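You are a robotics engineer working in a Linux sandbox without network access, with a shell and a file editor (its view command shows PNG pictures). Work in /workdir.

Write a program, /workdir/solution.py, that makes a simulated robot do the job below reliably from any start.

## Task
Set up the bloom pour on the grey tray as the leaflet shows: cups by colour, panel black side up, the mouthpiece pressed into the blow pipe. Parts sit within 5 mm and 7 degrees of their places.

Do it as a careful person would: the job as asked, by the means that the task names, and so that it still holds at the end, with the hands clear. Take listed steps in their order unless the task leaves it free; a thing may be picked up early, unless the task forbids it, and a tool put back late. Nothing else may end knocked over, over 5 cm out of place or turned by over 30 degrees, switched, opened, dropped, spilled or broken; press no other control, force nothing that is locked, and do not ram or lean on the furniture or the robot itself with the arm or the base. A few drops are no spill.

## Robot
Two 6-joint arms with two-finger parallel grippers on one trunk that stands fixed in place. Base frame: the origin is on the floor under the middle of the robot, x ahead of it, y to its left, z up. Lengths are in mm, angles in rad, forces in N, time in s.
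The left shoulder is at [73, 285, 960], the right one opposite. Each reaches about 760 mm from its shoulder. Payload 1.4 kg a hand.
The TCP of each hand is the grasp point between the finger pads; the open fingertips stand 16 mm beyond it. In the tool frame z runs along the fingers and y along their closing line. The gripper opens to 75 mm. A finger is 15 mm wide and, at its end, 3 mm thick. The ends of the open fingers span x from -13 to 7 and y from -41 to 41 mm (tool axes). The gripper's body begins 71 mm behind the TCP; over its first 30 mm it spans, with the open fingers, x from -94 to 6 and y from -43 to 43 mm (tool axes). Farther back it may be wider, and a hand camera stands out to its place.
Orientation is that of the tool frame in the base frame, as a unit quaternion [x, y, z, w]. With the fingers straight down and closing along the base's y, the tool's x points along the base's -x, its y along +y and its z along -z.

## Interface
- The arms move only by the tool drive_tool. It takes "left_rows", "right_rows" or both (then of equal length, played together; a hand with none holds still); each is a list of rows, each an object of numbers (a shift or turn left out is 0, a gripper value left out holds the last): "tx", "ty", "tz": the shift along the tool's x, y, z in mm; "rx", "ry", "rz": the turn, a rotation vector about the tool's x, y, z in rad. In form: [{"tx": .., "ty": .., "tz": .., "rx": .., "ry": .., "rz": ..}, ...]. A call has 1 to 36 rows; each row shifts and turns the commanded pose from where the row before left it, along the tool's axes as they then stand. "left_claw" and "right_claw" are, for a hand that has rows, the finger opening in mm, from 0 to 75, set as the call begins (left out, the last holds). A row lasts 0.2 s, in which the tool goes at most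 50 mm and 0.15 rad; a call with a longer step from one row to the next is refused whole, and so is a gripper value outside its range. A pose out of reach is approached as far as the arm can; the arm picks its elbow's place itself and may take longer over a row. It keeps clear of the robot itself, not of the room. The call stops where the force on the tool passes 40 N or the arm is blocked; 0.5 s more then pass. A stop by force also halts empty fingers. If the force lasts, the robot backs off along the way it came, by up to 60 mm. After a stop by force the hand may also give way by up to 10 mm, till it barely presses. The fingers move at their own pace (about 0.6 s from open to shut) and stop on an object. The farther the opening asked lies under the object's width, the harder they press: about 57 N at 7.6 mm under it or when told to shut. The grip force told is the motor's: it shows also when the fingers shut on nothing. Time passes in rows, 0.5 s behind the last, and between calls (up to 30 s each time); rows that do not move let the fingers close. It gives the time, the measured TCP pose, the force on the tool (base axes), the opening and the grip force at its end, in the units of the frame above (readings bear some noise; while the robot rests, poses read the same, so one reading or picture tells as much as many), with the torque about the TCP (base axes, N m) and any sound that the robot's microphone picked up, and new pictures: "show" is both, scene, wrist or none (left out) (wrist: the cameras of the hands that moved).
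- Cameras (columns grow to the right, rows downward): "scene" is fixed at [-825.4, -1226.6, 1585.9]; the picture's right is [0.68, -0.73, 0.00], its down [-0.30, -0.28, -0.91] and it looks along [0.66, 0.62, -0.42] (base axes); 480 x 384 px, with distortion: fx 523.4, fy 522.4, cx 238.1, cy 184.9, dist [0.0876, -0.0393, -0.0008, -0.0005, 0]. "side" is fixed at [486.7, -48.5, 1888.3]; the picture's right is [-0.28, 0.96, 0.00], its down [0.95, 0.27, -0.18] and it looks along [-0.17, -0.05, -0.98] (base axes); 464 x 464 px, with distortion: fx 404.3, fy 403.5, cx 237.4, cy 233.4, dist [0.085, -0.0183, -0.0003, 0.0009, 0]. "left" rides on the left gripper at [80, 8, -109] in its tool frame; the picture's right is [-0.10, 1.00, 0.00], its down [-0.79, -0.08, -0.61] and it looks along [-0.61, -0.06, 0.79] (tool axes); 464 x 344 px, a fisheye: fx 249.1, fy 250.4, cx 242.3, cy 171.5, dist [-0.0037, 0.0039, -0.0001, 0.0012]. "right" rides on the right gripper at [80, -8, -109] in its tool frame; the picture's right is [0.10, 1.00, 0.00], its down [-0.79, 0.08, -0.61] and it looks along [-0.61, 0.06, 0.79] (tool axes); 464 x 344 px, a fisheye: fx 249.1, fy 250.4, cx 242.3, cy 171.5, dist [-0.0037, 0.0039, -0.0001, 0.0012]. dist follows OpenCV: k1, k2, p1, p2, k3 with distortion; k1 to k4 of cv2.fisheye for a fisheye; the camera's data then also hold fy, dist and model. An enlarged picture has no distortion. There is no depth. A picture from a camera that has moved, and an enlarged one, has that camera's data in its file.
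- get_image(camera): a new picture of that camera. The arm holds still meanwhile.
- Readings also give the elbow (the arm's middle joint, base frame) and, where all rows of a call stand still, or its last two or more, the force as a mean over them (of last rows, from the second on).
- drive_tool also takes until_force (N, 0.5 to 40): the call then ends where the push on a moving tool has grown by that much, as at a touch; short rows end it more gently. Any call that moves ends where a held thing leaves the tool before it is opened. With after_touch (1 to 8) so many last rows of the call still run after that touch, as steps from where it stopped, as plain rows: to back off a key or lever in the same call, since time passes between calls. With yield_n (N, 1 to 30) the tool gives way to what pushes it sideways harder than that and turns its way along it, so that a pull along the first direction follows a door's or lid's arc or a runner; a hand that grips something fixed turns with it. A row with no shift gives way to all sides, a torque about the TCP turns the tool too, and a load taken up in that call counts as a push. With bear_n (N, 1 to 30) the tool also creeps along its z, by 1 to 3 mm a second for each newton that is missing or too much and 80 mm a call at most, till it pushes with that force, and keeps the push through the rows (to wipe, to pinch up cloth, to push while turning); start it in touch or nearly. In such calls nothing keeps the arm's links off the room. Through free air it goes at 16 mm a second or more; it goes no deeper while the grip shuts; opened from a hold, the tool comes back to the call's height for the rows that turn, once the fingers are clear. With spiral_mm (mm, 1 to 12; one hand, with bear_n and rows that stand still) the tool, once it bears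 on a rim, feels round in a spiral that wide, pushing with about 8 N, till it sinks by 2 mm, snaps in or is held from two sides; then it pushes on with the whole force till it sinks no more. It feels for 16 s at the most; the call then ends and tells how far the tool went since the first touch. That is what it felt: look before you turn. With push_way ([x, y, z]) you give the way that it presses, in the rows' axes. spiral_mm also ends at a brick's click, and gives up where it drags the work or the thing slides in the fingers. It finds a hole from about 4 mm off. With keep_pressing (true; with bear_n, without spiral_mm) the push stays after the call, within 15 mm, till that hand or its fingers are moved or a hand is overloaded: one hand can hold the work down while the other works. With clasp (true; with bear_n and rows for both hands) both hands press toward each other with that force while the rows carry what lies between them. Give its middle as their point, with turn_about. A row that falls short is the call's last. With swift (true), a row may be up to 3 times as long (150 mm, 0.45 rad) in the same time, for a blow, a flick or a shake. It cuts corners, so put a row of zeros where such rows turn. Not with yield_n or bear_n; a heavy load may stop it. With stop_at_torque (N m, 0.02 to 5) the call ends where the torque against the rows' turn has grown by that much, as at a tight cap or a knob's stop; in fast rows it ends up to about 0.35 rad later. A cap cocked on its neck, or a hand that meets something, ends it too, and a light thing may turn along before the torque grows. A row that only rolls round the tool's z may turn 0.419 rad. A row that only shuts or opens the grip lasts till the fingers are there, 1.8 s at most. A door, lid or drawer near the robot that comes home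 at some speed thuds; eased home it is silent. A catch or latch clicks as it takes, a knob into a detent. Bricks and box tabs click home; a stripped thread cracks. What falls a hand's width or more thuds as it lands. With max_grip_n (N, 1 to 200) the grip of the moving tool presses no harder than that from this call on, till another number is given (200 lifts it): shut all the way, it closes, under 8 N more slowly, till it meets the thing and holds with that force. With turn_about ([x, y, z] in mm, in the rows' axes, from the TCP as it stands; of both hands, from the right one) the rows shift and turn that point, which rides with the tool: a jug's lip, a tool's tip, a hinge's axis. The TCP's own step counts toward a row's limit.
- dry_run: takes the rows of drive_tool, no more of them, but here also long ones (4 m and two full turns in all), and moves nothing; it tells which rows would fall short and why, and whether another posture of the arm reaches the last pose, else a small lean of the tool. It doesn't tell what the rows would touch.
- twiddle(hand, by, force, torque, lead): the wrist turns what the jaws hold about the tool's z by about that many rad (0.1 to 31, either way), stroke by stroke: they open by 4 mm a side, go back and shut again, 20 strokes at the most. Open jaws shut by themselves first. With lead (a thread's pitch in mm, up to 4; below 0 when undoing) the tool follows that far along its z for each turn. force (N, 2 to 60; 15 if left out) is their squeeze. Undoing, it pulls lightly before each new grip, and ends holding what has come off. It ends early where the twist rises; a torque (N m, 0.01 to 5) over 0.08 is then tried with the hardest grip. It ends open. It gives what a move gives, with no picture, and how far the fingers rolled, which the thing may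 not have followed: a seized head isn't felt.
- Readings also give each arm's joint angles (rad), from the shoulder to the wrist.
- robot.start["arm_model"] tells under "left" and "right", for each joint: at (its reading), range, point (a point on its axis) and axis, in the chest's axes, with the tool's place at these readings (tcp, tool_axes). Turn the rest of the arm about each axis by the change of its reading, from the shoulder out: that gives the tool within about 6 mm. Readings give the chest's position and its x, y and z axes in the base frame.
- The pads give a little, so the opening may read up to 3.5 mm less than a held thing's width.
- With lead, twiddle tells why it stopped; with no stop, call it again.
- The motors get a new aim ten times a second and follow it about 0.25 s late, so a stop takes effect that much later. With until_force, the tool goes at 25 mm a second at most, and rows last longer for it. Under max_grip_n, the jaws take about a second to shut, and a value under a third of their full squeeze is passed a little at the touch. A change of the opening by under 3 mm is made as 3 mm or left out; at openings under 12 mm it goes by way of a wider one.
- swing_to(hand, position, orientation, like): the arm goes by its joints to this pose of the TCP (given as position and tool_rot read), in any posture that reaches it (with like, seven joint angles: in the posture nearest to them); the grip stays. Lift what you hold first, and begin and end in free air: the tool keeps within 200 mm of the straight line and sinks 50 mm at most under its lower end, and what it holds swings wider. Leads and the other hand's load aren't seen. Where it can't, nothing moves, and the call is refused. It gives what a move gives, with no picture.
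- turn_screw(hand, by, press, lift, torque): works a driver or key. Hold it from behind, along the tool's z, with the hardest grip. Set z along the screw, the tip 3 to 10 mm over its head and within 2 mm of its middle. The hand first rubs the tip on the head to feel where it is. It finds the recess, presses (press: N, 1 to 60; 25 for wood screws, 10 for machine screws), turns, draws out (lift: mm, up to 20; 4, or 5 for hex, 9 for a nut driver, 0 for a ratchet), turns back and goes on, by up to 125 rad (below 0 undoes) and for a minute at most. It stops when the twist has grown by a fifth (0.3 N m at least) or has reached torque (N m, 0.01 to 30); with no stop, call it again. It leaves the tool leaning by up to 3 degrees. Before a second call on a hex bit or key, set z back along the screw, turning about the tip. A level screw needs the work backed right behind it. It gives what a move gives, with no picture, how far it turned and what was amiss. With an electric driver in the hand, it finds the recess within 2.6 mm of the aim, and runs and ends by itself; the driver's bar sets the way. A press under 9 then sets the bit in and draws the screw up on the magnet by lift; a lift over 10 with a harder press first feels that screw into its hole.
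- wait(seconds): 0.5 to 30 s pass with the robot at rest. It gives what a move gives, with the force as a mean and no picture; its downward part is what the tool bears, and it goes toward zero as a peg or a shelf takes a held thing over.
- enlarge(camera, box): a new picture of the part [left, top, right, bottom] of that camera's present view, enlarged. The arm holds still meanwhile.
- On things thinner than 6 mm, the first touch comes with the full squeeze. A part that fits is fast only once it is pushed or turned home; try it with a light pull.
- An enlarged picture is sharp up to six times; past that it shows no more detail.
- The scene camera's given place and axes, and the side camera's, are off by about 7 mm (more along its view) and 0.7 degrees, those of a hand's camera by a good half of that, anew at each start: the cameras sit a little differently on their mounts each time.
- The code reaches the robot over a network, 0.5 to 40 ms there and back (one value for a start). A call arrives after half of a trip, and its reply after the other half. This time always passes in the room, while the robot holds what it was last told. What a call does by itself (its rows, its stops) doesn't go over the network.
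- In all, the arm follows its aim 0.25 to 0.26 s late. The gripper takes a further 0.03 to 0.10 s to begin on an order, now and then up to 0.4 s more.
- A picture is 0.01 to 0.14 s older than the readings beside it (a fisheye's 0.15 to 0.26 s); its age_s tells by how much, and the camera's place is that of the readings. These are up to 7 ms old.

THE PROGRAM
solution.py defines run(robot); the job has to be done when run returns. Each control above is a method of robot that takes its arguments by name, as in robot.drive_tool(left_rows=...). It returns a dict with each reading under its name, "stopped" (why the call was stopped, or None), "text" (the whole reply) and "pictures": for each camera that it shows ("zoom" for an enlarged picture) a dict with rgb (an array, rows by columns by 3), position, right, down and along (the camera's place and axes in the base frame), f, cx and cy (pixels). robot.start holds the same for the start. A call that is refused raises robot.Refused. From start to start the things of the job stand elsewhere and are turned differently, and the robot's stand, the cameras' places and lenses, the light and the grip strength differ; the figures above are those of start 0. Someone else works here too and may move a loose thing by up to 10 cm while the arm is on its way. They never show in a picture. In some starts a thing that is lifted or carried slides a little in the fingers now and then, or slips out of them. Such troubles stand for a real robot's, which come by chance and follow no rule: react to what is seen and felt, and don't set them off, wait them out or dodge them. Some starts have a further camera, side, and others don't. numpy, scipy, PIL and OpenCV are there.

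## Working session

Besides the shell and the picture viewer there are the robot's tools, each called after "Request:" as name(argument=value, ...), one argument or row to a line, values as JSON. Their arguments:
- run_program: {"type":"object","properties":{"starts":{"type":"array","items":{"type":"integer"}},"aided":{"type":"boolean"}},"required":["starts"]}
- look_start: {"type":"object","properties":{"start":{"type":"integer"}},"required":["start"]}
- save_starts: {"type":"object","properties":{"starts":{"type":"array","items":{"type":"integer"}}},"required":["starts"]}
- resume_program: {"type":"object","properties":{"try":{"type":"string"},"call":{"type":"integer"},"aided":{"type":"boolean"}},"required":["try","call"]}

Start 0 reads:
time_s: 0.0
left_position: [273.0, 15.7, 946.1]
left_tool_rot: [0.007, 1.0, -0.002, 0.005]
left_force: [0.6, -0.2, 0.0]
left_wrist_torque: [-0.01, -0.01, -0.03]
left_finger_gap: 75.0
left_grasp_force: 0.1
left_joint angles: [0.84, 0.428, 0.0, 1.436, 1.269, 1.576, 0.826]
left_elbow: [147.0, 204.0, 1199.9]
right_position: [236.9, -594.1, 945.6]
right_tool_rot: [0.005, 1.0, 0.0, -0.007]
right_force: [-0.2, 0.2, -0.8]
right_wrist_torque: [-0.04, 0.01, 0.01]
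right_finger_gap: 75.0
right_grasp_force: 0.0
right_joint angles: [-0.922, 0.384, 0.0, 1.506, 1.26, 1.581, -0.911]
right_elbow: [132.2, -395.1, 1204.8]
chest position: [0.0, 0.1, 960.0]
chest axes: [[1.0, -0.0004, 0.0], [0.0004, 1.0, 0.0], [0.0, 0.0, 1.0]]
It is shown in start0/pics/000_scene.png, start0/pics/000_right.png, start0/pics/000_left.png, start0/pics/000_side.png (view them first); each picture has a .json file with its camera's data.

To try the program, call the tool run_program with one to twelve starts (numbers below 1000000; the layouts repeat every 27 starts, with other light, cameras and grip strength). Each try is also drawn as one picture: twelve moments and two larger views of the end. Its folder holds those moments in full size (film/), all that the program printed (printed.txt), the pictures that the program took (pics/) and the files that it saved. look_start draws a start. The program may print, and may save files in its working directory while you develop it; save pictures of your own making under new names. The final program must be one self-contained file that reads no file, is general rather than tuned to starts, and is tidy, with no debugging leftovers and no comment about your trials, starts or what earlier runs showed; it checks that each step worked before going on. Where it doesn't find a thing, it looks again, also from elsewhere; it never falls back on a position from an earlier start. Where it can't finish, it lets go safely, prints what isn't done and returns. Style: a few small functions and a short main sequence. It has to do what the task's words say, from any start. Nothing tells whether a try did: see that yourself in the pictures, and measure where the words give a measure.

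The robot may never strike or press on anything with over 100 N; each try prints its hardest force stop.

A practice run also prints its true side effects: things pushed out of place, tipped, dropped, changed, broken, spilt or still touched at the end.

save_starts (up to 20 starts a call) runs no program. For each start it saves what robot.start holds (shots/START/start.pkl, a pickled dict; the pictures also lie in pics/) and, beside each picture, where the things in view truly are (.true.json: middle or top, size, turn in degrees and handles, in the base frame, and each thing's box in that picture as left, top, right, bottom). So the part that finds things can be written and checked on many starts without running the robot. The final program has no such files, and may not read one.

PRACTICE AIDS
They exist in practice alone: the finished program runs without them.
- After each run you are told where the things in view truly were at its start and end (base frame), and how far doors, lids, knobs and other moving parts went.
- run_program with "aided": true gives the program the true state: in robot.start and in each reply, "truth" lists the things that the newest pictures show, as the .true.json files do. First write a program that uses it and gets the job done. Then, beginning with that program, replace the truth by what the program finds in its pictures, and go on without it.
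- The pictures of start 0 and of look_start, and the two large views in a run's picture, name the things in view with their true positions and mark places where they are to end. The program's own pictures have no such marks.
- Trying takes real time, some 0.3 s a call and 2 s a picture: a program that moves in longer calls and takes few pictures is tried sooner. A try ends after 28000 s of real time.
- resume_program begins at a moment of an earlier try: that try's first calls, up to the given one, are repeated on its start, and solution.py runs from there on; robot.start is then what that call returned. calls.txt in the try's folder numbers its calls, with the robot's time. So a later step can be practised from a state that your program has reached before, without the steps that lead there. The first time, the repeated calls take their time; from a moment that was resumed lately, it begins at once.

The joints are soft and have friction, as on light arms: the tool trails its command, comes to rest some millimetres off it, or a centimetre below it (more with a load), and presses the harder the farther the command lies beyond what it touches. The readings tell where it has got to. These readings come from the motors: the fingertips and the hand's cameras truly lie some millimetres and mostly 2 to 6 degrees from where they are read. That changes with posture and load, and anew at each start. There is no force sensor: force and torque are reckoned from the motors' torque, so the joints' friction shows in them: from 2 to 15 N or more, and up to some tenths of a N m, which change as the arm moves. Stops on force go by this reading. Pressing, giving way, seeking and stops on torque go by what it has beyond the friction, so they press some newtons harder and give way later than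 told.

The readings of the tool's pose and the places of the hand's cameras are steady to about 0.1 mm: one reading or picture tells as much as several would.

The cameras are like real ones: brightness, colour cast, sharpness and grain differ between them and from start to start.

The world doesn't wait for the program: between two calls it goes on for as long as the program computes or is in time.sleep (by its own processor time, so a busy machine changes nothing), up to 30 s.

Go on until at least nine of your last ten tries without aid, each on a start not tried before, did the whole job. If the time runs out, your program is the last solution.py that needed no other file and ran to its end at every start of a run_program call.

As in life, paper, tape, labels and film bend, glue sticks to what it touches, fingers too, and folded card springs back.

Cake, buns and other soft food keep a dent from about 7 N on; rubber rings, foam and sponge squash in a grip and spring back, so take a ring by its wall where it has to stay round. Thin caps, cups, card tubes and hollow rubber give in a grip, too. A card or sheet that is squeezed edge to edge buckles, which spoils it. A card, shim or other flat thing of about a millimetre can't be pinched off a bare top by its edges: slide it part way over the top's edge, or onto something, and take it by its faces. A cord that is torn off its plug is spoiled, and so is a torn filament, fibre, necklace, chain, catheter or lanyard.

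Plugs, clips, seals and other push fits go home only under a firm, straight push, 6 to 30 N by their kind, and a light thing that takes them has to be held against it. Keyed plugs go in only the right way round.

```bash
cd /workdir; ls -laR . | head -50; cat start0/pics/*.json
```

```text
.:
total 16
drwxr-xr-x  4 agent agent 4096 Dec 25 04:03 .
drwxr-xr-x 22 root  root  4096 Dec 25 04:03 ..
drwxr-xr-x  2 agent agent 4096 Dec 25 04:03 pics
drwxr-xr-x  3 agent agent 4096 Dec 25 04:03 start0

./pics:
total 8
drwxr-xr-x 2 agent agent 4096 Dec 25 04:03 .
drwxr-xr-x 4 agent agent 4096 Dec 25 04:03 ..

./start0:
total 12
drwxr-xr-x 3 agent agent 4096 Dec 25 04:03 .
drwxr-xr-x 4 agent agent 4096 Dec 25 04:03 ..
drwxr-xr-x 2 agent agent 4096 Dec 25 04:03 pics

./start0/pics:
total 1116
drwxr-xr-x 2 agent agent   4096 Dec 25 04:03 .
drwxr-xr-x 3 agent agent   4096 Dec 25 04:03 ..
-rw-r--r-- 1 agent agent    274 Jan  1  1970 000_left.json
-rw-r--r-- 1 agent agent 259300 Jan  1  1970 000_left.png
-rw-r--r-- 1 agent agent    274 Jan  1  1970 000_right.json
-rw-r--r-- 1 agent agent 250278 Jan  1  1970 000_right.png
-rw-r--r-- 1 agent agent    279 Jan  1  1970 000_scene.json
-rw-r--r-- 1 agent agent 283516 Jan  1  1970 000_scene.png
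-rw-r--r-- 1 agent agent    273 Jan  1  1970 000_side.json
-rw-r--r-- 1 agent agent 314336 Jan  1  1970 000_side.png
{"position": [192.1, 25.3, 1054.8], "right": [0.1105, 0.9939, -0.0022], "down": [0.7798, -0.0853, 0.6202], "along": [0.6162, -0.0704, -0.7844], "f": 249.1, "cx": 242.3, "cy": 171.5, "fy": 250.4, "dist": [-0.0037, 0.0039, -0.0001, 0.0012], "model": "fisheye", "age_s": 0.211}{"position": [158.7, -601.4, 1055.5], "right": [-0.0877, 0.9962, 0.0014], "down": [0.7961, 0.0693, 0.6011], "along": [0.5988, 0.0539, -0.7992], "f": 249.1, "cx": 242.3, "cy": 171.5, "fy": 250.4, "dist": [-0.0037, 0.0039, -0.0001, 0.0012], "model": "fisheye", "age_s": 0.171}{"position": [-825.4, -1226.6, 1585.9], "right": [0.6847, -0.7288, 0.0], "down": [-0.3029, -0.2846, -0.9095], "along": [0.6629, 0.6227, -0.4156], "f": 523.4, "cx": 238.1, "cy": 184.9, "fy": 522.4, "dist": [0.0876, -0.0393, -0.0008, -0.0005, 0], "model": "radial", "age_s": 0.105}{"position": [486.7, -48.5, 1888.3], "right": [-0.277, 0.9609, 0.0], "down": [0.9456, 0.2726, -0.1776], "along": [-0.1707, -0.0492, -0.9841], "f": 404.3, "cx": 237.4, "cy": 233.4, "fy": 403.5, "dist": [0.085, -0.0183, -0.0003, 0.0009, 0], "model": "radial", "age_s": 0.098}
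```

View /workdir/start0/pics/000_scene.png

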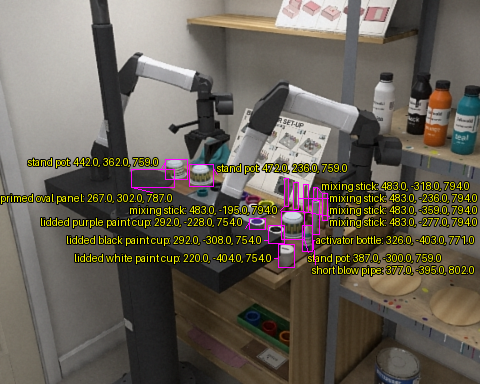

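View /workdir/start0/pics/000_right.png

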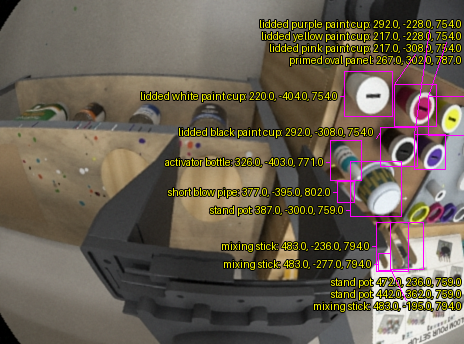

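View /workdir/start0/pics/000_left.png

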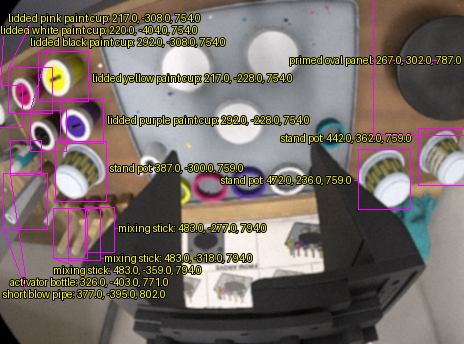

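View /workdir/start0/pics/000_side.png

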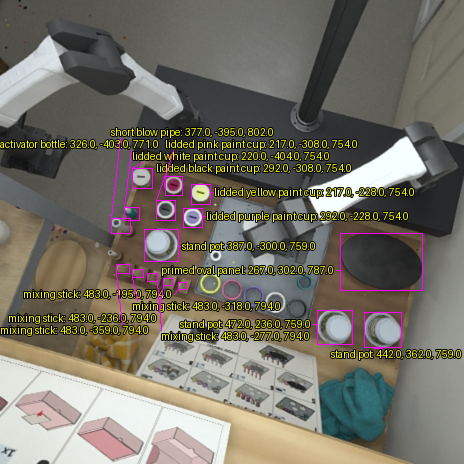

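Request:
save_starts(
  starts=[0,1,2,3,4,5,6,7,8,9,10,11,12,13,14,15,16,17,18,19],
)

```text
shots/0: start.pkl, pics/000_scene.true.json, pics/000_right.true.json, pics/000_left.true.json, pics/000_side.true.json
shots/1: start.pkl, pics/000_scene.true.json, pics/000_right.true.json, pics/000_left.true.json, pics/000_side.true.json
shots/2: start.pkl, pics/000_scene.true.json, pics/000_right.true.json, pics/000_left.true.json, pics/000_side.true.json
shots/3: start.pkl, pics/000_scene.true.json, pics/000_right.true.json, pics/000_left.true.json, pics/000_side.true.json
shots/4: start.pkl, pics/000_scene.true.json, pics/000_right.true.json, pics/000_left.true.json, pics/000_side.true.json
shots/5: start.pkl, pics/000_scene.true.json, pics/000_right.true.json, pics/000_left.true.json, pics/000_side.true.json
shots/6: start.pkl, pics/000_scene.true.json, pics/000_right.true.json, pics/000_left.true.json, pics/000_side.true.json
shots/7: start.pkl, pics/000_scene.true.json, pics/000_right.true.json, pics/000_left.true.json, pics/000_side.true.json
shots/8: start.pkl, pics/000_scene.true.json, pics/000_right.true.json, pics/000_left.true.json, pics/000_side.true.json
shots/9: start.pkl, pics/000_scene.true.json, pics/000_right.true.json, pics/000_left.true.json, pics/000_side.true.json
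shots/10: start.pkl, pics/000_scene.true.json, pics/000_right.true.json, pics/000_left.true.json, pics/000_side.true.json
shots/11: start.pkl, pics/000_scene.true.json, pics/000_right.true.json, pics/000_left.true.json, pics/000_side.true.json
shots/12: start.pkl, pics/000_scene.true.json, pics/000_right.true.json, pics/000_left.true.json, pics/000_side.true.json
shots/13: start.pkl, pics/000_scene.true.json, pics/000_right.true.json, pics/000_left.true.json, pics/000_side.true.json
shots/14: start.pkl, pics/000_scene.true.json, pics/000_right.true.json, pics/000_left.true.json, pics/000_side.true.json
shots/15: start.pkl, pics/000_scene.true.json, pics/000_right.true.json, pics/000_left.true.json, pics/000_side.true.json
shots/16: start.pkl, pics/000_scene.true.json, pics/000_right.true.json, pics/000_left.true.json, pics/000_side.true.json
shots/17: start.pkl, pics/000_scene.true.json, pics/000_right.true.json, pics/000_left.true.json, pics/000_side.true.json
shots/18: start.pkl, pics/000_scene.true.json, pics/000_right.true.json, pics/000_left.true.json, pics/000_side.true.json
shots/19: start.pkl, pics/000_scene.true.json, pics/000_right.true.json, pics/000_left.true.json, pics/000_side.true.json
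```

```bash
cd /workdir; ls -R shots | head -40; nproc; free -g; python3 -V; python3 -c "import cv2,scipy,numpy;print(cv2.__version__,scipy.__version__,numpy.__version__)"; pip list 2>/dev/null; which gcc g++
```

```text
shots:
0
1
10
11
12
13
14
15
16
17
18
19
2
3
4
5
6
7
8
9

shots/0:
pics
start.pkl

shots/0/pics:
000_left.json
000_left.png
000_left.true.json
000_right.json
000_right.png
000_right.true.json
000_scene.json
000_scene.png
000_scene.true.json
000_side.json
000_side.png
000_side.true.json

2
               total        used        free      shared  buff/cache   available
Mem:               3           0           3           0           0           3
Swap:              0           0           0
Python 3.13.15
4.12.0 1.16.1 2.3.5which: no gcc in (/usr/local/sbin:/usr/local/bin:/usr/sbin:/usr/bin:/sbin:/bin)
which: no g++ in (/usr/local/sbin:/usr/local/bin:/usr/sbin:/usr/bin:/sbin:/bin)
```

```bash
cd /workdir; cat shots/0/pics/000_side.true.json; echo; cat shots/0/pics/000_left.true.json; python3 -c "
import pickle
d=pickle.load(open('shots/0/start.pkl','rb'))
for k,v in d.items():
    if k=='pictures':
        for c,p in v.items(): print(c,{a:(b if a!='rgb' else b.shape) for a,b in p.items()})
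    else: print(k,v)
"; ls /usr/local/lib/python3.13/site-packages
```

```text
{"time_s": 0.0, "things": [{"name": "stand pot", "centre": [472.0, 236.0, 759.0], "size": [95.0, 95.0, 61.0], "yaw": -101.0, "tilt": 0, "foot_top_z": [729.0, 790.0], "box": [317, 310, 352, 344]}, {"name": "stand pot", "centre": [442.0, 362.0, 759.0], "size": [95.0, 95.0, 61.0], "yaw": 180.0, "tilt": 0, "foot_top_z": [729.0, 790.0], "box": [364, 312, 401, 347]}, {"name": "primed oval panel", "centre": [267.0, 302.0, 787.0], "size": [220.0, 150.0, 6.0], "yaw": -90.0, "tilt": 0, "foot_top_z": [784.0, 790.0], "box": [340, 233, 422, 290]}, {"name": "mixing stick", "centre": [483.0, -195.0, 794.0], "size": [18.0, 2.0, 130.0], "yaw": 0.0, "tilt": 1, "foot_top_z": [729.0, 859.0], "box": [178, 282, 186, 289]}, {"name": "lidded black paint cup", "centre": [292.0, -308.0, 754.0], "size": [50.0, 50.0, 50.0], "yaw": -90.0, "tilt": 0, "foot_top_z": [729.0, 779.0], "box": [156, 200, 175, 220]}, {"name": "lidded white paint cup", "centre": [220.0, -404.0, 754.0], "size": [50.0, 50.0, 50.0], "yaw": -76.0, "tilt": 0, "foot_top_z": [729.0, 779.0], "box": [132, 168, 152, 188]}, {"name": "stand pot", "centre": [387.0, -300.0, 759.0], "size": [95.0, 95.0, 61.0], "yaw": -80.0, "tilt": 0, "foot_top_z": [729.0, 790.0], "box": [144, 229, 178, 261]}, {"name": "lidded pink paint cup", "centre": [217.0, -308.0, 754.0], "size": [50.0, 50.0, 50.0], "yaw": -90.0, "tilt": 0, "foot_top_z": [729.0, 779.0], "box": [165, 176, 182, 195]}, {"name": "mixing stick", "centre": [483.0, -318.0, 794.0], "size": [18.0, 2.0, 130.0], "yaw": 0.0, "tilt": 1, "foot_top_z": [729.0, 859.0], "box": [132, 269, 143, 277]}, {"name": "mixing stick", "centre": [483.0, -236.0, 794.0], "size": [18.0, 2.0, 130.0], "yaw": 0.0, "tilt": 1, "foot_top_z": [729.0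, 859.0], "box": [163, 278, 172, 285]}, {"name": "lidded yellow paint cup", "centre": [217.0, -228.0, 754.0], "size": [50.0, 50.0, 50.0], "yaw": -90.0, "tilt": 0, "foot_top_z": [729.0, 779.0], "box": [191, 184, 210, 204]}, {"name": "mixing stick", "centre": [483.0, -359.0, 794.0], "size": [18.0, 2.0, 130.0], "yaw": 0.0, "tilt": 1, "foot_top_z": [729.0, 859.0], "box": [116, 264, 129, 273]}, {"name": "lidded purple paint cup", "centre": [292.0, -228.0, 754.0], "size": [50.0, 50.0, 50.0], "yaw": -90.0, "tilt": 0, "foot_top_z": [729.0, 779.0], "box": [183, 208, 202, 227]}, {"name": "activator bottle", "centre": [326.0, -403.0, 771.0], "size": [28.0, 28.0, 84.0], "yaw": -24.0, "tilt": 0, "foot_top_z": [729.0, 813.0], "box": [124, 207, 139, 220]}, {"name": "short blow pipe", "centre": [377.0, -395.0, 802.0], "size": [23.0, 23.0, 146.0], "yaw": 180.0, "tilt": 0, "foot_top_z": [729.0, 875.0], "box": [111, 218, 130, 233]}, {"name": "mixing stick", "centre": [483.0, -277.0, 794.0], "size": [18.0, 2.0, 130.0], "yaw": 0.0, "tilt": 1, "foot_top_z": [729.0, 859.0], "box": [147, 273, 157, 281]}]}
{"time_s": 0.0, "things": [{"name": "stand pot", "centre": [472.0, 236.0, 759.0], "size": [95.0, 95.0, 61.0], "yaw": -101.0, "tilt": 0, "foot_top_z": [729.0, 790.0], "box": [358, 149, 410, 209]}, {"name": "stand pot", "centre": [442.0, 362.0, 759.0], "size": [95.0, 95.0, 61.0], "yaw": 180.0, "tilt": 0, "foot_top_z": [729.0, 790.0], "box": [418, 128, 467, 185]}, {"name": "primed oval panel", "centre": [267.0, 302.0, 787.0], "size": [220.0, 150.0, 6.0], "yaw": -90.0, "tilt": 0, "foot_top_z": [784.0, 790.0], "box": [373, -19, 518, 135]}, {"name": "mixing stick", "centre": [483.0, -195.0, 794.0], "size": [18.0, 2.0, 130.0], "yaw": 0.0, "tilt": 1, "foot_top_z": [729.0, 859.0]}, {"name": "lidded black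 paint cup", "centre": [292.0, -308.0, 754.0], "size": [50.0, 50.0, 50.0], "yaw": -90.0, "tilt": 0, "foot_top_z": [729.0, 779.0], "box": [30, 110, 66, 151]}, {"name": "lidded white paint cup", "centre": [220.0, -404.0, 754.0], "size": [50.0, 50.0, 50.0], "yaw": -76.0, "tilt": 0, "foot_top_z": [729.0, 779.0], "box": [-16, 85, 22, 127]}, {"name": "stand pot", "centre": [387.0, -300.0, 759.0], "size": [95.0, 95.0, 61.0], "yaw": -80.0, "tilt": 0, "foot_top_z": [729.0, 790.0], "box": [55, 141, 106, 201]}, {"name": "lidded pink paint cup", "centre": [217.0, -308.0, 754.0], "size": [50.0, 50.0, 50.0], "yaw": -90.0, "tilt": 0, "foot_top_z": [729.0, 779.0], "box": [8, 67, 52, 113]}, {"name": "mixing stick", "centre": [483.0, -318.0, 794.0], "size": [18.0, 2.0, 130.0], "yaw": 0.0, "tilt": 1, "foot_top_z": [729.0, 859.0], "box": [68, 208, 100, 260]}, {"name": "mixing stick", "centre": [483.0, -236.0, 794.0], "size": [18.0, 2.0, 130.0], "yaw": 0.0, "tilt": 1, "foot_top_z": [729.0, 859.0]}, {"name": "lidded yellow paint cup", "centre": [217.0, -228.0, 754.0], "size": [50.0, 50.0, 50.0], "yaw": -90.0, "tilt": 0, "foot_top_z": [729.0, 779.0], "box": [38, 51, 88, 101]}, {"name": "mixing stick", "centre": [483.0, -359.0, 794.0], "size": [18.0, 2.0, 130.0], "yaw": 0.0, "tilt": 1, "foot_top_z": [729.0, 859.0], "box": [53, 208, 87, 258]}, {"name": "lidded purple paint cup", "centre": [292.0, -228.0, 754.0], "size": [50.0, 50.0, 50.0], "yaw": -90.0, "tilt": 0, "foot_top_z": [729.0, 779.0], "box": [60, 98, 103, 143]}, {"name": "activator bottle", "centre": [326.0, -403.0, 771.0], "size": [28.0, 28.0, 84.0], "yaw": -24.0, "tilt": 0, "foot_top_z": [729.0, 813.0], "box": [10, 140, 41, 175]}, {"name": "short blow pipe", "centre": [377.0, -395.0, 802.0], "size": [23.0, 23.0, 146.0], "yaw": 180.0,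 "tilt": 0, "foot_top_z": [729.0, 875.0], "box": [3, 173, 47, 229]}, {"name": "mixing stick", "centre": [483.0, -277.0, 794.0], "size": [18.0, 2.0, 130.0], "yaw": 0.0, "tilt": 1, "foot_top_z": [729.0, 859.0], "box": [85, 207, 114, 252]}]}stopped None
text time_s: 0.0
left_position: [273.0, 15.7, 946.1]
left_tool_rot: [0.007, 1.0, -0.002, 0.005]
left_force: [0.6, -0.2, 0.0]
left_wrist_torque: [-0.01, -0.01, -0.03]
left_finger_gap: 75.0
left_grasp_force: 0.1
left_joint angles: [0.84, 0.428, 0.0, 1.436, 1.269, 1.576, 0.826]
left_elbow: [147.0, 204.0, 1199.9]
right_position: [236.9, -594.1, 945.6]
right_tool_rot: [0.005, 1.0, 0.0, -0.007]
right_force: [-0.2, 0.2, -0.8]
right_wrist_torque: [-0.04, 0.01, 0.01]
right_finger_gap: 75.0
right_grasp_force: 0.0
right_joint angles: [-0.922, 0.384, 0.0, 1.506, 1.26, 1.581, -0.911]
right_elbow: [132.2, -395.1, 1204.8]
chest position: [0.0, 0.1, 960.0]
chest axes: [[1.0, -0.0004, 0.0], [0.0004, 1.0, 0.0], [0.0, 0.0, 1.0]]
time_s 0.0
left_position [273.0, 15.7, 946.1]
left_tool_rot [0.007, 1.0, -0.002, 0.005]
left_force [0.6, -0.2, 0.0]
left_wrist_torque [-0.01, -0.01, -0.03]
left_finger_gap 75.0
left_grasp_force 0.1
left_joint angles [0.84, 0.428, 0.0, 1.436, 1.269, 1.576, 0.826]
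left_elbow [147.0, 204.0, 1199.9]
right_position [236.9, -594.1, 945.6]
right_tool_rot [0.005, 1.0, 0.0, -0.007]
right_force [-0.2, 0.2, -0.8]
right_wrist_torque [-0.04, 0.01, 0.01]
right_finger_gap 75.0
right_grasp_force 0.0
right_joint angles [-0.922, 0.384, 0.0, 1.506, 1.26, 1.581, -0.911]
right_elbow [132.2, -395.1, 1204.8]
chest position [0.0, 0.1, 960.0]
chest axes [[1.0, -0.0004, 0.0], [0.0004, 1.0, 0.0], [0.0, 0.0, 1.0]]
scene {'position': array([ -825.4, -1226.6,  1585.9]), 'right': array([ 0.6847, -0.7288,  0.    ]), 'down': array([-0.3029, -0.2846, -0.9095]), 'along': array([ 0.6629,  0.6227, -0.4156]), 'f': 523.4, 'cx': 238.1, 'cy': 184.9, 'fy': 522.4, 'dist': array([ 0.0876, -0.0393, -0.0008, -0.0005,  0.    ]), 'model': 'radial', 'age_s': 0.105, 'rgb': (384, 480, 3)}
right {'position': array([ 158.7, -601.4, 1055.5]), 'right': array([-0.0877,  0.9962,  0.0014]), 'down': array([0.7961, 0.0693, 0.6011]), 'along': array([ 0.5988,  0.0539, -0.7992]), 'f': 249.1, 'cx': 242.3, 'cy': 171.5, 'fy': 250.4, 'dist': array([-0.0037,  0.0039, -0.0001,  0.0012]), 'model': 'fisheye', 'age_s': 0.171, 'rgb': (344, 464, 3)}
left {'position': array([ 192.1,   25.3, 1054.8]), 'right': array([ 0.1105,  0.9939, -0.0022]), 'down': array([ 0.7798, -0.0853,  0.6202]), 'along': array([ 0.6162, -0.0704, -0.7844]), 'f': 249.1, 'cx': 242.3, 'cy': 171.5, 'fy': 250.4, 'dist': array([-0.0037,  0.0039, -0.0001,  0.0012]), 'model': 'fisheye', 'age_s': 0.211, 'rgb': (344, 464, 3)}
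side {'position': array([ 486.7,  -48.5, 1888.3]), 'right': array([-0.277 ,  0.9609,  0.    ]), 'down': array([ 0.9456,  0.2726, -0.1776]), 'along': array([-0.1707, -0.0492, -0.9841]), 'f': 404.3, 'cx': 237.4, 'cy': 233.4, 'fy': 403.5, 'dist': array([ 0.085 , -0.0183, -0.0003,  0.0009,  0.    ]), 'model': 'radial', 'age_s': 0.098, 'rgb': (464, 464, 3)}
```

```bash
cd /workdir; cat > solution.py <<'E'
def run(robot):
    for cam, box in (("side",[130,320,330,450]),("side",[130,330,230,430]),("side",[220,330,320,430]),("side",[190,190,330,330]),("scene",[230,90,350,190]),("side",[100,160,230,300]),("side",[300,220,440,360])):
        r=robot.enlarge(camera=cam, box=box)
        print(r['text'])
        print({k:(v if k!='rgb' else v.shape) for k,v in r['pictures']['zoom'].items()})
E
```

```text
(no output)
```

Request:
run_program(
  starts=[0],
)

```text
start 0: the program ran to its end; ended at 0 s after 7 calls; force stops 0; side effects: none; picture: runs/002_start0/film.png
truly, at the start (base frame, mm): stand pot middle [472.0, 236.0, 759.0], turned -101.0 degrees; stand pot middle [442.0, 362.0, 759.0], turned 180.0 degrees; primed oval panel middle [267.0, 302.0, 787.0], turned -90.0 degrees; mixing stick middle [483.0, -195.0, 794.0], turned 0.0 degrees; lidded black paint cup middle [292.0, -308.0, 754.0], turned -90.0 degrees; lidded white paint cup middle [220.0, -404.0, 754.0], turned -76.0 degrees; stand pot middle [387.0, -300.0, 759.0], turned -80.0 degrees; lidded pink paint cup middle [217.0, -308.0, 754.0], turned -90.0 degrees; mixing stick middle [483.0, -318.0, 794.0], turned 0.0 degrees; mixing stick middle [483.0, -236.0, 794.0], turned 0.0 degrees; lidded yellow paint cup middle [217.0, -228.0, 754.0], turned -90.0 degrees; mixing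 stick middle [483.0, -359.0, 794.0], turned 0.0 degrees; lidded purple paint cup middle [292.0, -228.0, 754.0], turned -90.0 degrees; activator bottle middle [326.0, -403.0, 771.0], turned -24.0 degrees; short blow pipe middle [377.0, -395.0, 802.0], turned 180.0 degrees; mixing stick middle [483.0, -277.0, 794.0], turned 0.0 degrees
truly, at the end (base frame, mm): stand pot middle [472.0, 236.0, 759.0], turned -101.0 degrees; stand pot middle [442.0, 362.0, 759.0], turned 180.0 degrees; primed oval panel middle [267.0, 302.0, 787.0], turned -90.0 degrees; mixing stick middle [483.0, -195.0, 794.0], turned 0.0 degrees; lidded black paint cup middle [292.0, -308.0, 754.0], turned -90.0 degrees; lidded white paint cup middle [220.0, -404.0, 754.0], turned -76.0 degrees; stand pot middle [387.0, -300.0, 759.0], turned -80.0 degrees; lidded pink paint cup middle [217.0, -308.0, 754.0], turned -90.0 degrees; mixing stick middle [483.0, -318.0, 794.0], turned 0.0 degrees; mixing stick middle [483.0, -236.0, 794.0], turned 0.0 degrees; lidded yellow paint cup middle [217.0, -228.0, 754.0], turned -90.0 degrees; mixing stick middle [483.0, -359.0, 794.0], turned 0.0 degrees; lidded purple paint cup middle [292.0, -228.0, 754.0], turned -90.0 degrees; activator bottle middle [326.0, -403.0, 771.0], turned -24.0 degrees; short blow pipe middle [377.0, -395.0, 802.0], turned 180.0 degrees; mixing stick middle [483.0, -277.0, 794.0], turned 0.0 degrees
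2.34 times; it has an f, cx and cy of its own
{'position': array([ 486.7,  -48.5, 1888.3]), 'right': array([-0.277 ,  0.9609,  0.    ]), 'down': array([ 0.9456,  0.2726, -0.1776]), 'along': array([-0.1707, -0.0492, -0.9841]), 'f': 945.9, 'cx': 249.1, 'cy': -79.8, 'age_s': 0.081, 'rgb': (464, 464, 3)}
4.68 times; it has an f, cx and cy of its own
{'position': array([ 486.7,  -48.5, 1888.3]), 'right': array([-0.277 ,  0.9609,  0.    ]), 'down': array([ 0.9456,  0.2726, -0.1776]), 'along': array([-0.1707, -0.0492, -0.9841]), 'f': 1893.2, 'cx': 498.3, 'cy': -445.6, 'age_s': 0.091, 'rgb': (464, 464, 3)}
4.68 times; it has an f, cx and cy of its own
{'position': array([ 486.7,  -48.5, 1888.3]), 'right': array([-0.277 ,  0.9609,  0.    ]), 'down': array([ 0.9456,  0.2726, -0.1776]), 'along': array([-0.1707, -0.0492, -0.9841]), 'f': 1890.2, 'cx': 81.0, 'cy': -444.8, 'age_s': 0.044, 'rgb': (464, 464, 3)}
3.32 times; it has an f, cx and cy of its own
{'position': array([ 486.7,  -48.5, 1888.3]), 'right': array([-0.277 ,  0.9609,  0.    ]), 'down': array([ 0.9456,  0.2726, -0.1776]), 'along': array([-0.1707, -0.0492, -0.9841]), 'f': 1342.3, 'cx': 157.5, 'cy': 144.0, 'age_s': 0.064, 'rgb': (464, 464, 3)}
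3.84 times; it has an f, cx and cy of its own
{'position': array([ -825.4, -1226.6,  1585.9]), 'right': array([ 0.6847, -0.7288,  0.    ]), 'down': array([-0.3029, -0.2846, -0.9095]), 'along': array([ 0.6629,  0.6227, -0.4156]), 'f': 2012.2, 'cx': 41.1, 'cy': 364.2, 'age_s': 0.091, 'rgb': (384, 480, 3)}
3.32 times; it has an f, cx and cy of its own
{'position': array([ 486.7,  -48.5, 1888.3]), 'right': array([-0.277 ,  0.9609,  0.    ]), 'down': array([ 0.9456,  0.2726, -0.1776]), 'along': array([-0.1707, -0.0492, -0.9841]), 'f': 1340.8, 'cx': 470.2, 'cy': 243.2, 'age_s': 0.094, 'rgb': (464, 464, 3)}
3.34 times; it has an f, cx and cy of its own
{'position': array([ 486.7,  -48.5, 1888.3]), 'right': array([-0.277 ,  0.9609,  0.    ]), 'down': array([ 0.9456,  0.2726, -0.1776]), 'along': array([-0.1707, -0.0492, -0.9841]), 'f': 1349.3, 'cx': -202.8, 'cy': 44.6, 'age_s': 0.047, 'rgb': (464, 464, 3)}
```

```bash
cd /workdir; ls -R runs/002_start0; cat runs/002_start0/calls.txt
```

```text
runs/002_start0:
calls.txt
film
film.png
pics
printed.txt
solution.py

runs/002_start0/film:
00_0s.png
01_0s.png
02_0s.png
03_0s.png
04_0s.png
05_0s.png
06_0s.png
07_0s.png
08_0s.png
09_0s.png
10_0s.png
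11_0s.png

runs/002_start0/pics:
000_left.json
000_left.png
000_right.json
000_right.png
000_scene.json
000_scene.png
000_side.json
000_side.png
001_zoom.json
001_zoom.png
002_zoom.json
002_zoom.png
003_zoom.json
003_zoom.png
004_zoom.json
004_zoom.png
005_zoom.json
005_zoom.png
006_zoom.json
006_zoom.png
007_zoom.json
007_zoom.png
1 0.1 s enlarge
2 0.1 s enlarge
3 0.1 s enlarge
4 0.1 s enlarge
5 0.1 s enlarge
6 0.1 s enlarge
7 0.1 s enlarge
```

View /workdir/runs/002_start0/film.png

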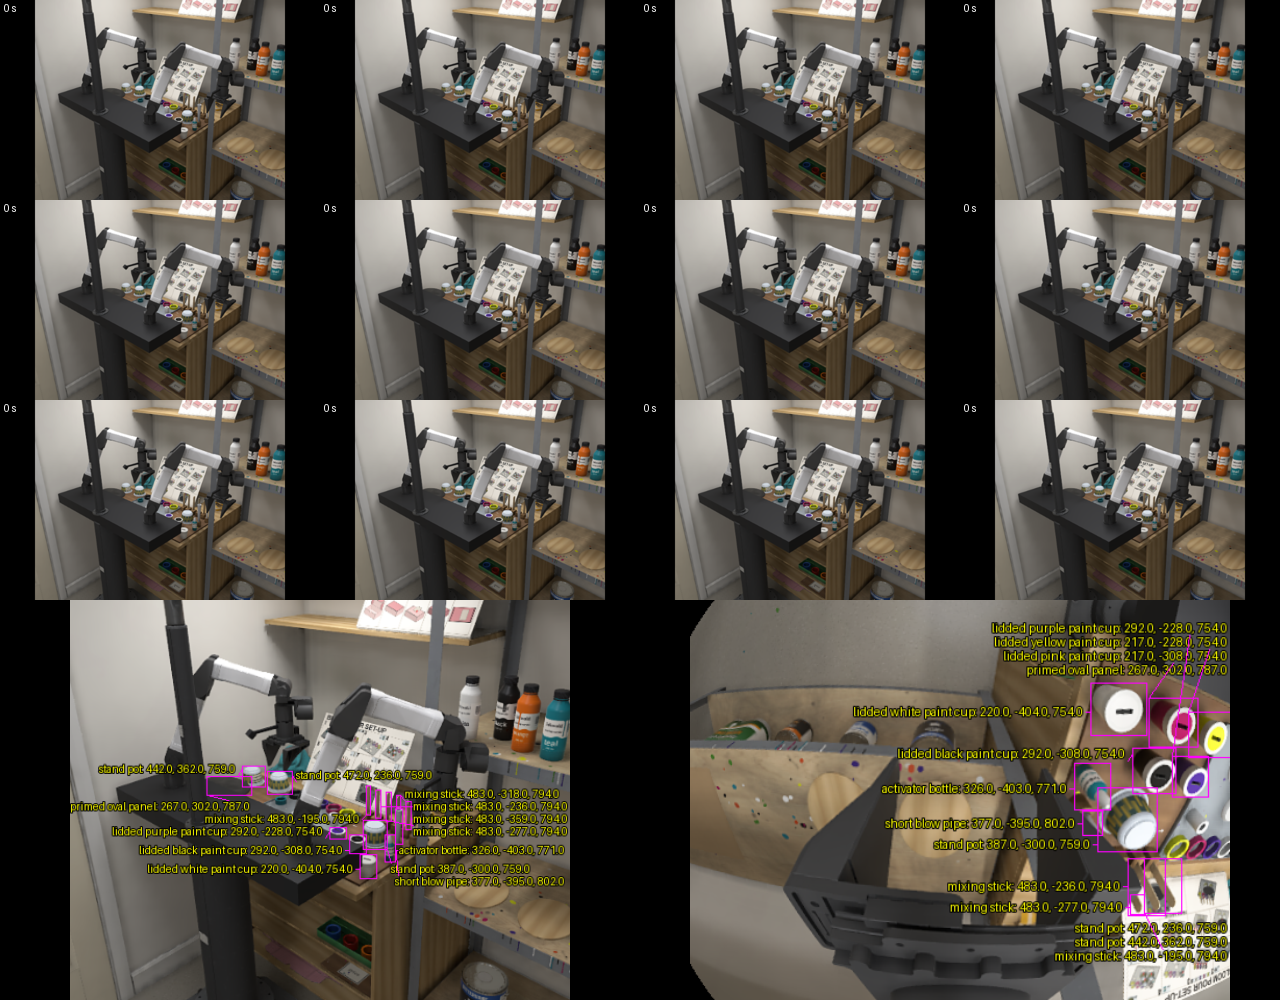

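```bash
cd /workdir; mkdir -p v; cat > mont.py <<'E'
import sys, cv2, numpy as np
def mont(files, out, cols=3, scale=1.0, rot=False):
    ims=[cv2.imread(f) if isinstance(f,str) else f for f in files]
    if rot: ims=[i[::-1,::-1].copy() for i in ims]
    ims=[cv2.resize(i,None,fx=scale,fy=scale,interpolation=cv2.INTER_CUBIC) for i in ims]
    h=max(i.shape[0] for i in ims); w=max(i.shape[1] for i in ims)
    rows=(len(ims)+cols-1)//cols
    M=np.zeros((rows*h,cols*w,3),np.uint8)
    for k,i in enumerate(ims):
        M[k//cols*h:k//cols*h+i.shape[0],k%cols*w:k%cols*w+i.shape[1]]=i
        if isinstance(files[k],str):
            p=files[k].split('/')
            cv2.putText(M,(p[1][-9:]+' ' if len(p)>2 else '')+p[-1][:-4],(k%cols*w+3,k//cols*h+13),0,0.45,(0,255,0),1)
    cv2.imwrite(out,M)
if __name__=='__main__':
    mont(sys.argv[4:],sys.argv[1],int(sys.argv[2]),abs(float(sys.argv[3])),float(sys.argv[3])<0)
E
P=runs/002_start0/pics; python3 mont.py v/a.png 2 -1.6 $P/002_zoom.png $P/003_zoom.png $P/001_zoom.png $P/004_zoom.png;  python3 mont.py v/b.png 3 1.2 $P/005_zoom.png $P/006_zoom.png $P/007_zoom.png
```

```text
(no output)
```

View /workdir/v/a.png

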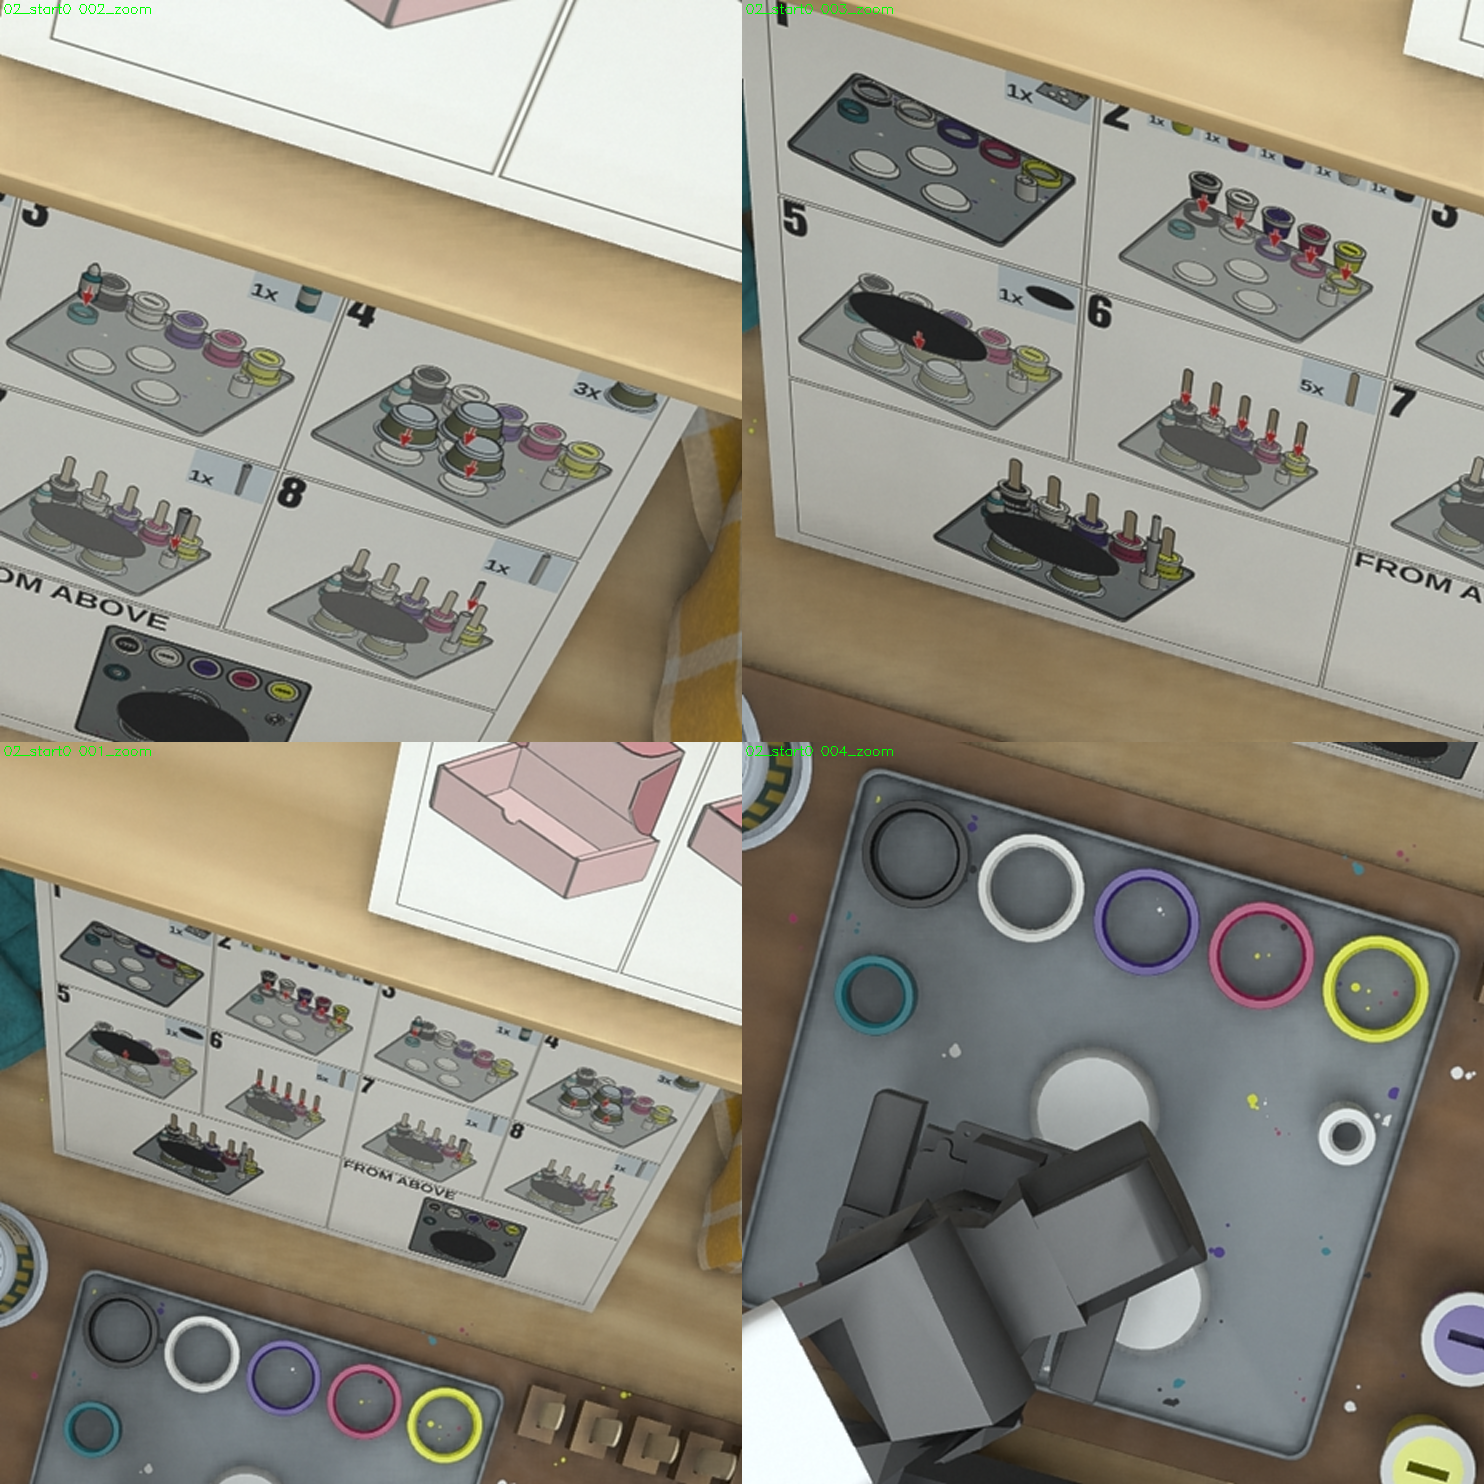

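View /workdir/v/b.png

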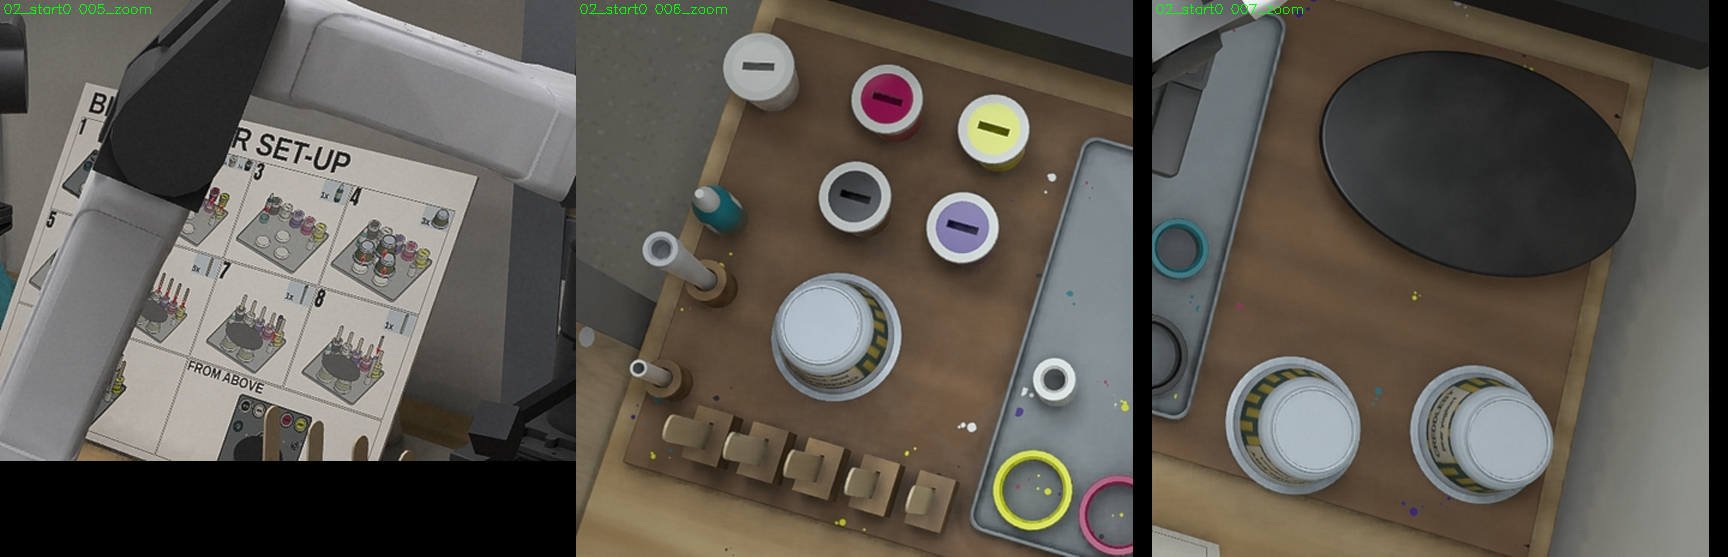

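Request:
save_starts(
  starts=[27,28,29,30,31,32,33,34,35,36,37,38,39,40,41,42,43,44,45,46],
)

```text
shots/27: start.pkl, pics/000_scene.true.json, pics/000_right.true.json, pics/000_left.true.json, pics/000_side.true.json
shots/28: start.pkl, pics/000_scene.true.json, pics/000_right.true.json, pics/000_left.true.json, pics/000_side.true.json
shots/29: start.pkl, pics/000_scene.true.json, pics/000_right.true.json, pics/000_left.true.json, pics/000_side.true.json
shots/30: start.pkl, pics/000_scene.true.json, pics/000_right.true.json, pics/000_left.true.json, pics/000_side.true.json
shots/31: start.pkl, pics/000_scene.true.json, pics/000_right.true.json, pics/000_left.true.json, pics/000_side.true.json
shots/32: start.pkl, pics/000_scene.true.json, pics/000_right.true.json, pics/000_left.true.json, pics/000_side.true.json
shots/33: start.pkl, pics/000_scene.true.json, pics/000_right.true.json, pics/000_left.true.json, pics/000_side.true.json
shots/34: start.pkl, pics/000_scene.true.json, pics/000_right.true.json, pics/000_left.true.json, pics/000_side.true.json
shots/35: start.pkl, pics/000_scene.true.json, pics/000_right.true.json, pics/000_left.true.json, pics/000_side.true.json
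shots/36: start.pkl, pics/000_scene.true.json, pics/000_right.true.json, pics/000_left.true.json, pics/000_side.true.json
shots/37: start.pkl, pics/000_scene.true.json, pics/000_right.true.json, pics/000_left.true.json, pics/000_side.true.json
shots/38: start.pkl, pics/000_scene.true.json, pics/000_right.true.json, pics/000_left.true.json, pics/000_side.true.json
shots/39: start.pkl, pics/000_scene.true.json, pics/000_right.true.json, pics/000_left.true.json, pics/000_side.true.json
shots/40: start.pkl, pics/000_scene.true.json, pics/000_right.true.json, pics/000_left.true.json, pics/000_side.true.json
shots/41: start.pkl, pics/000_scene.true.json, pics/000_right.true.json, pics/000_left.true.json, pics/000_side.true.json
shots/42: start.pkl, pics/000_scene.true.json, pics/000_right.true.json, pics/000_left.true.json, pics/000_side.true.json
shots/43: start.pkl, pics/000_scene.true.json, pics/000_right.true.json, pics/000_left.true.json, pics/000_side.true.json
shots/44: start.pkl, pics/000_scene.true.json, pics/000_right.true.json, pics/000_left.true.json, pics/000_side.true.json
shots/45: start.pkl, pics/000_scene.true.json, pics/000_right.true.json, pics/000_left.true.json, pics/000_side.true.json
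shots/46: start.pkl, pics/000_scene.true.json, pics/000_right.true.json, pics/000_left.true.json, pics/000_side.true.json
```

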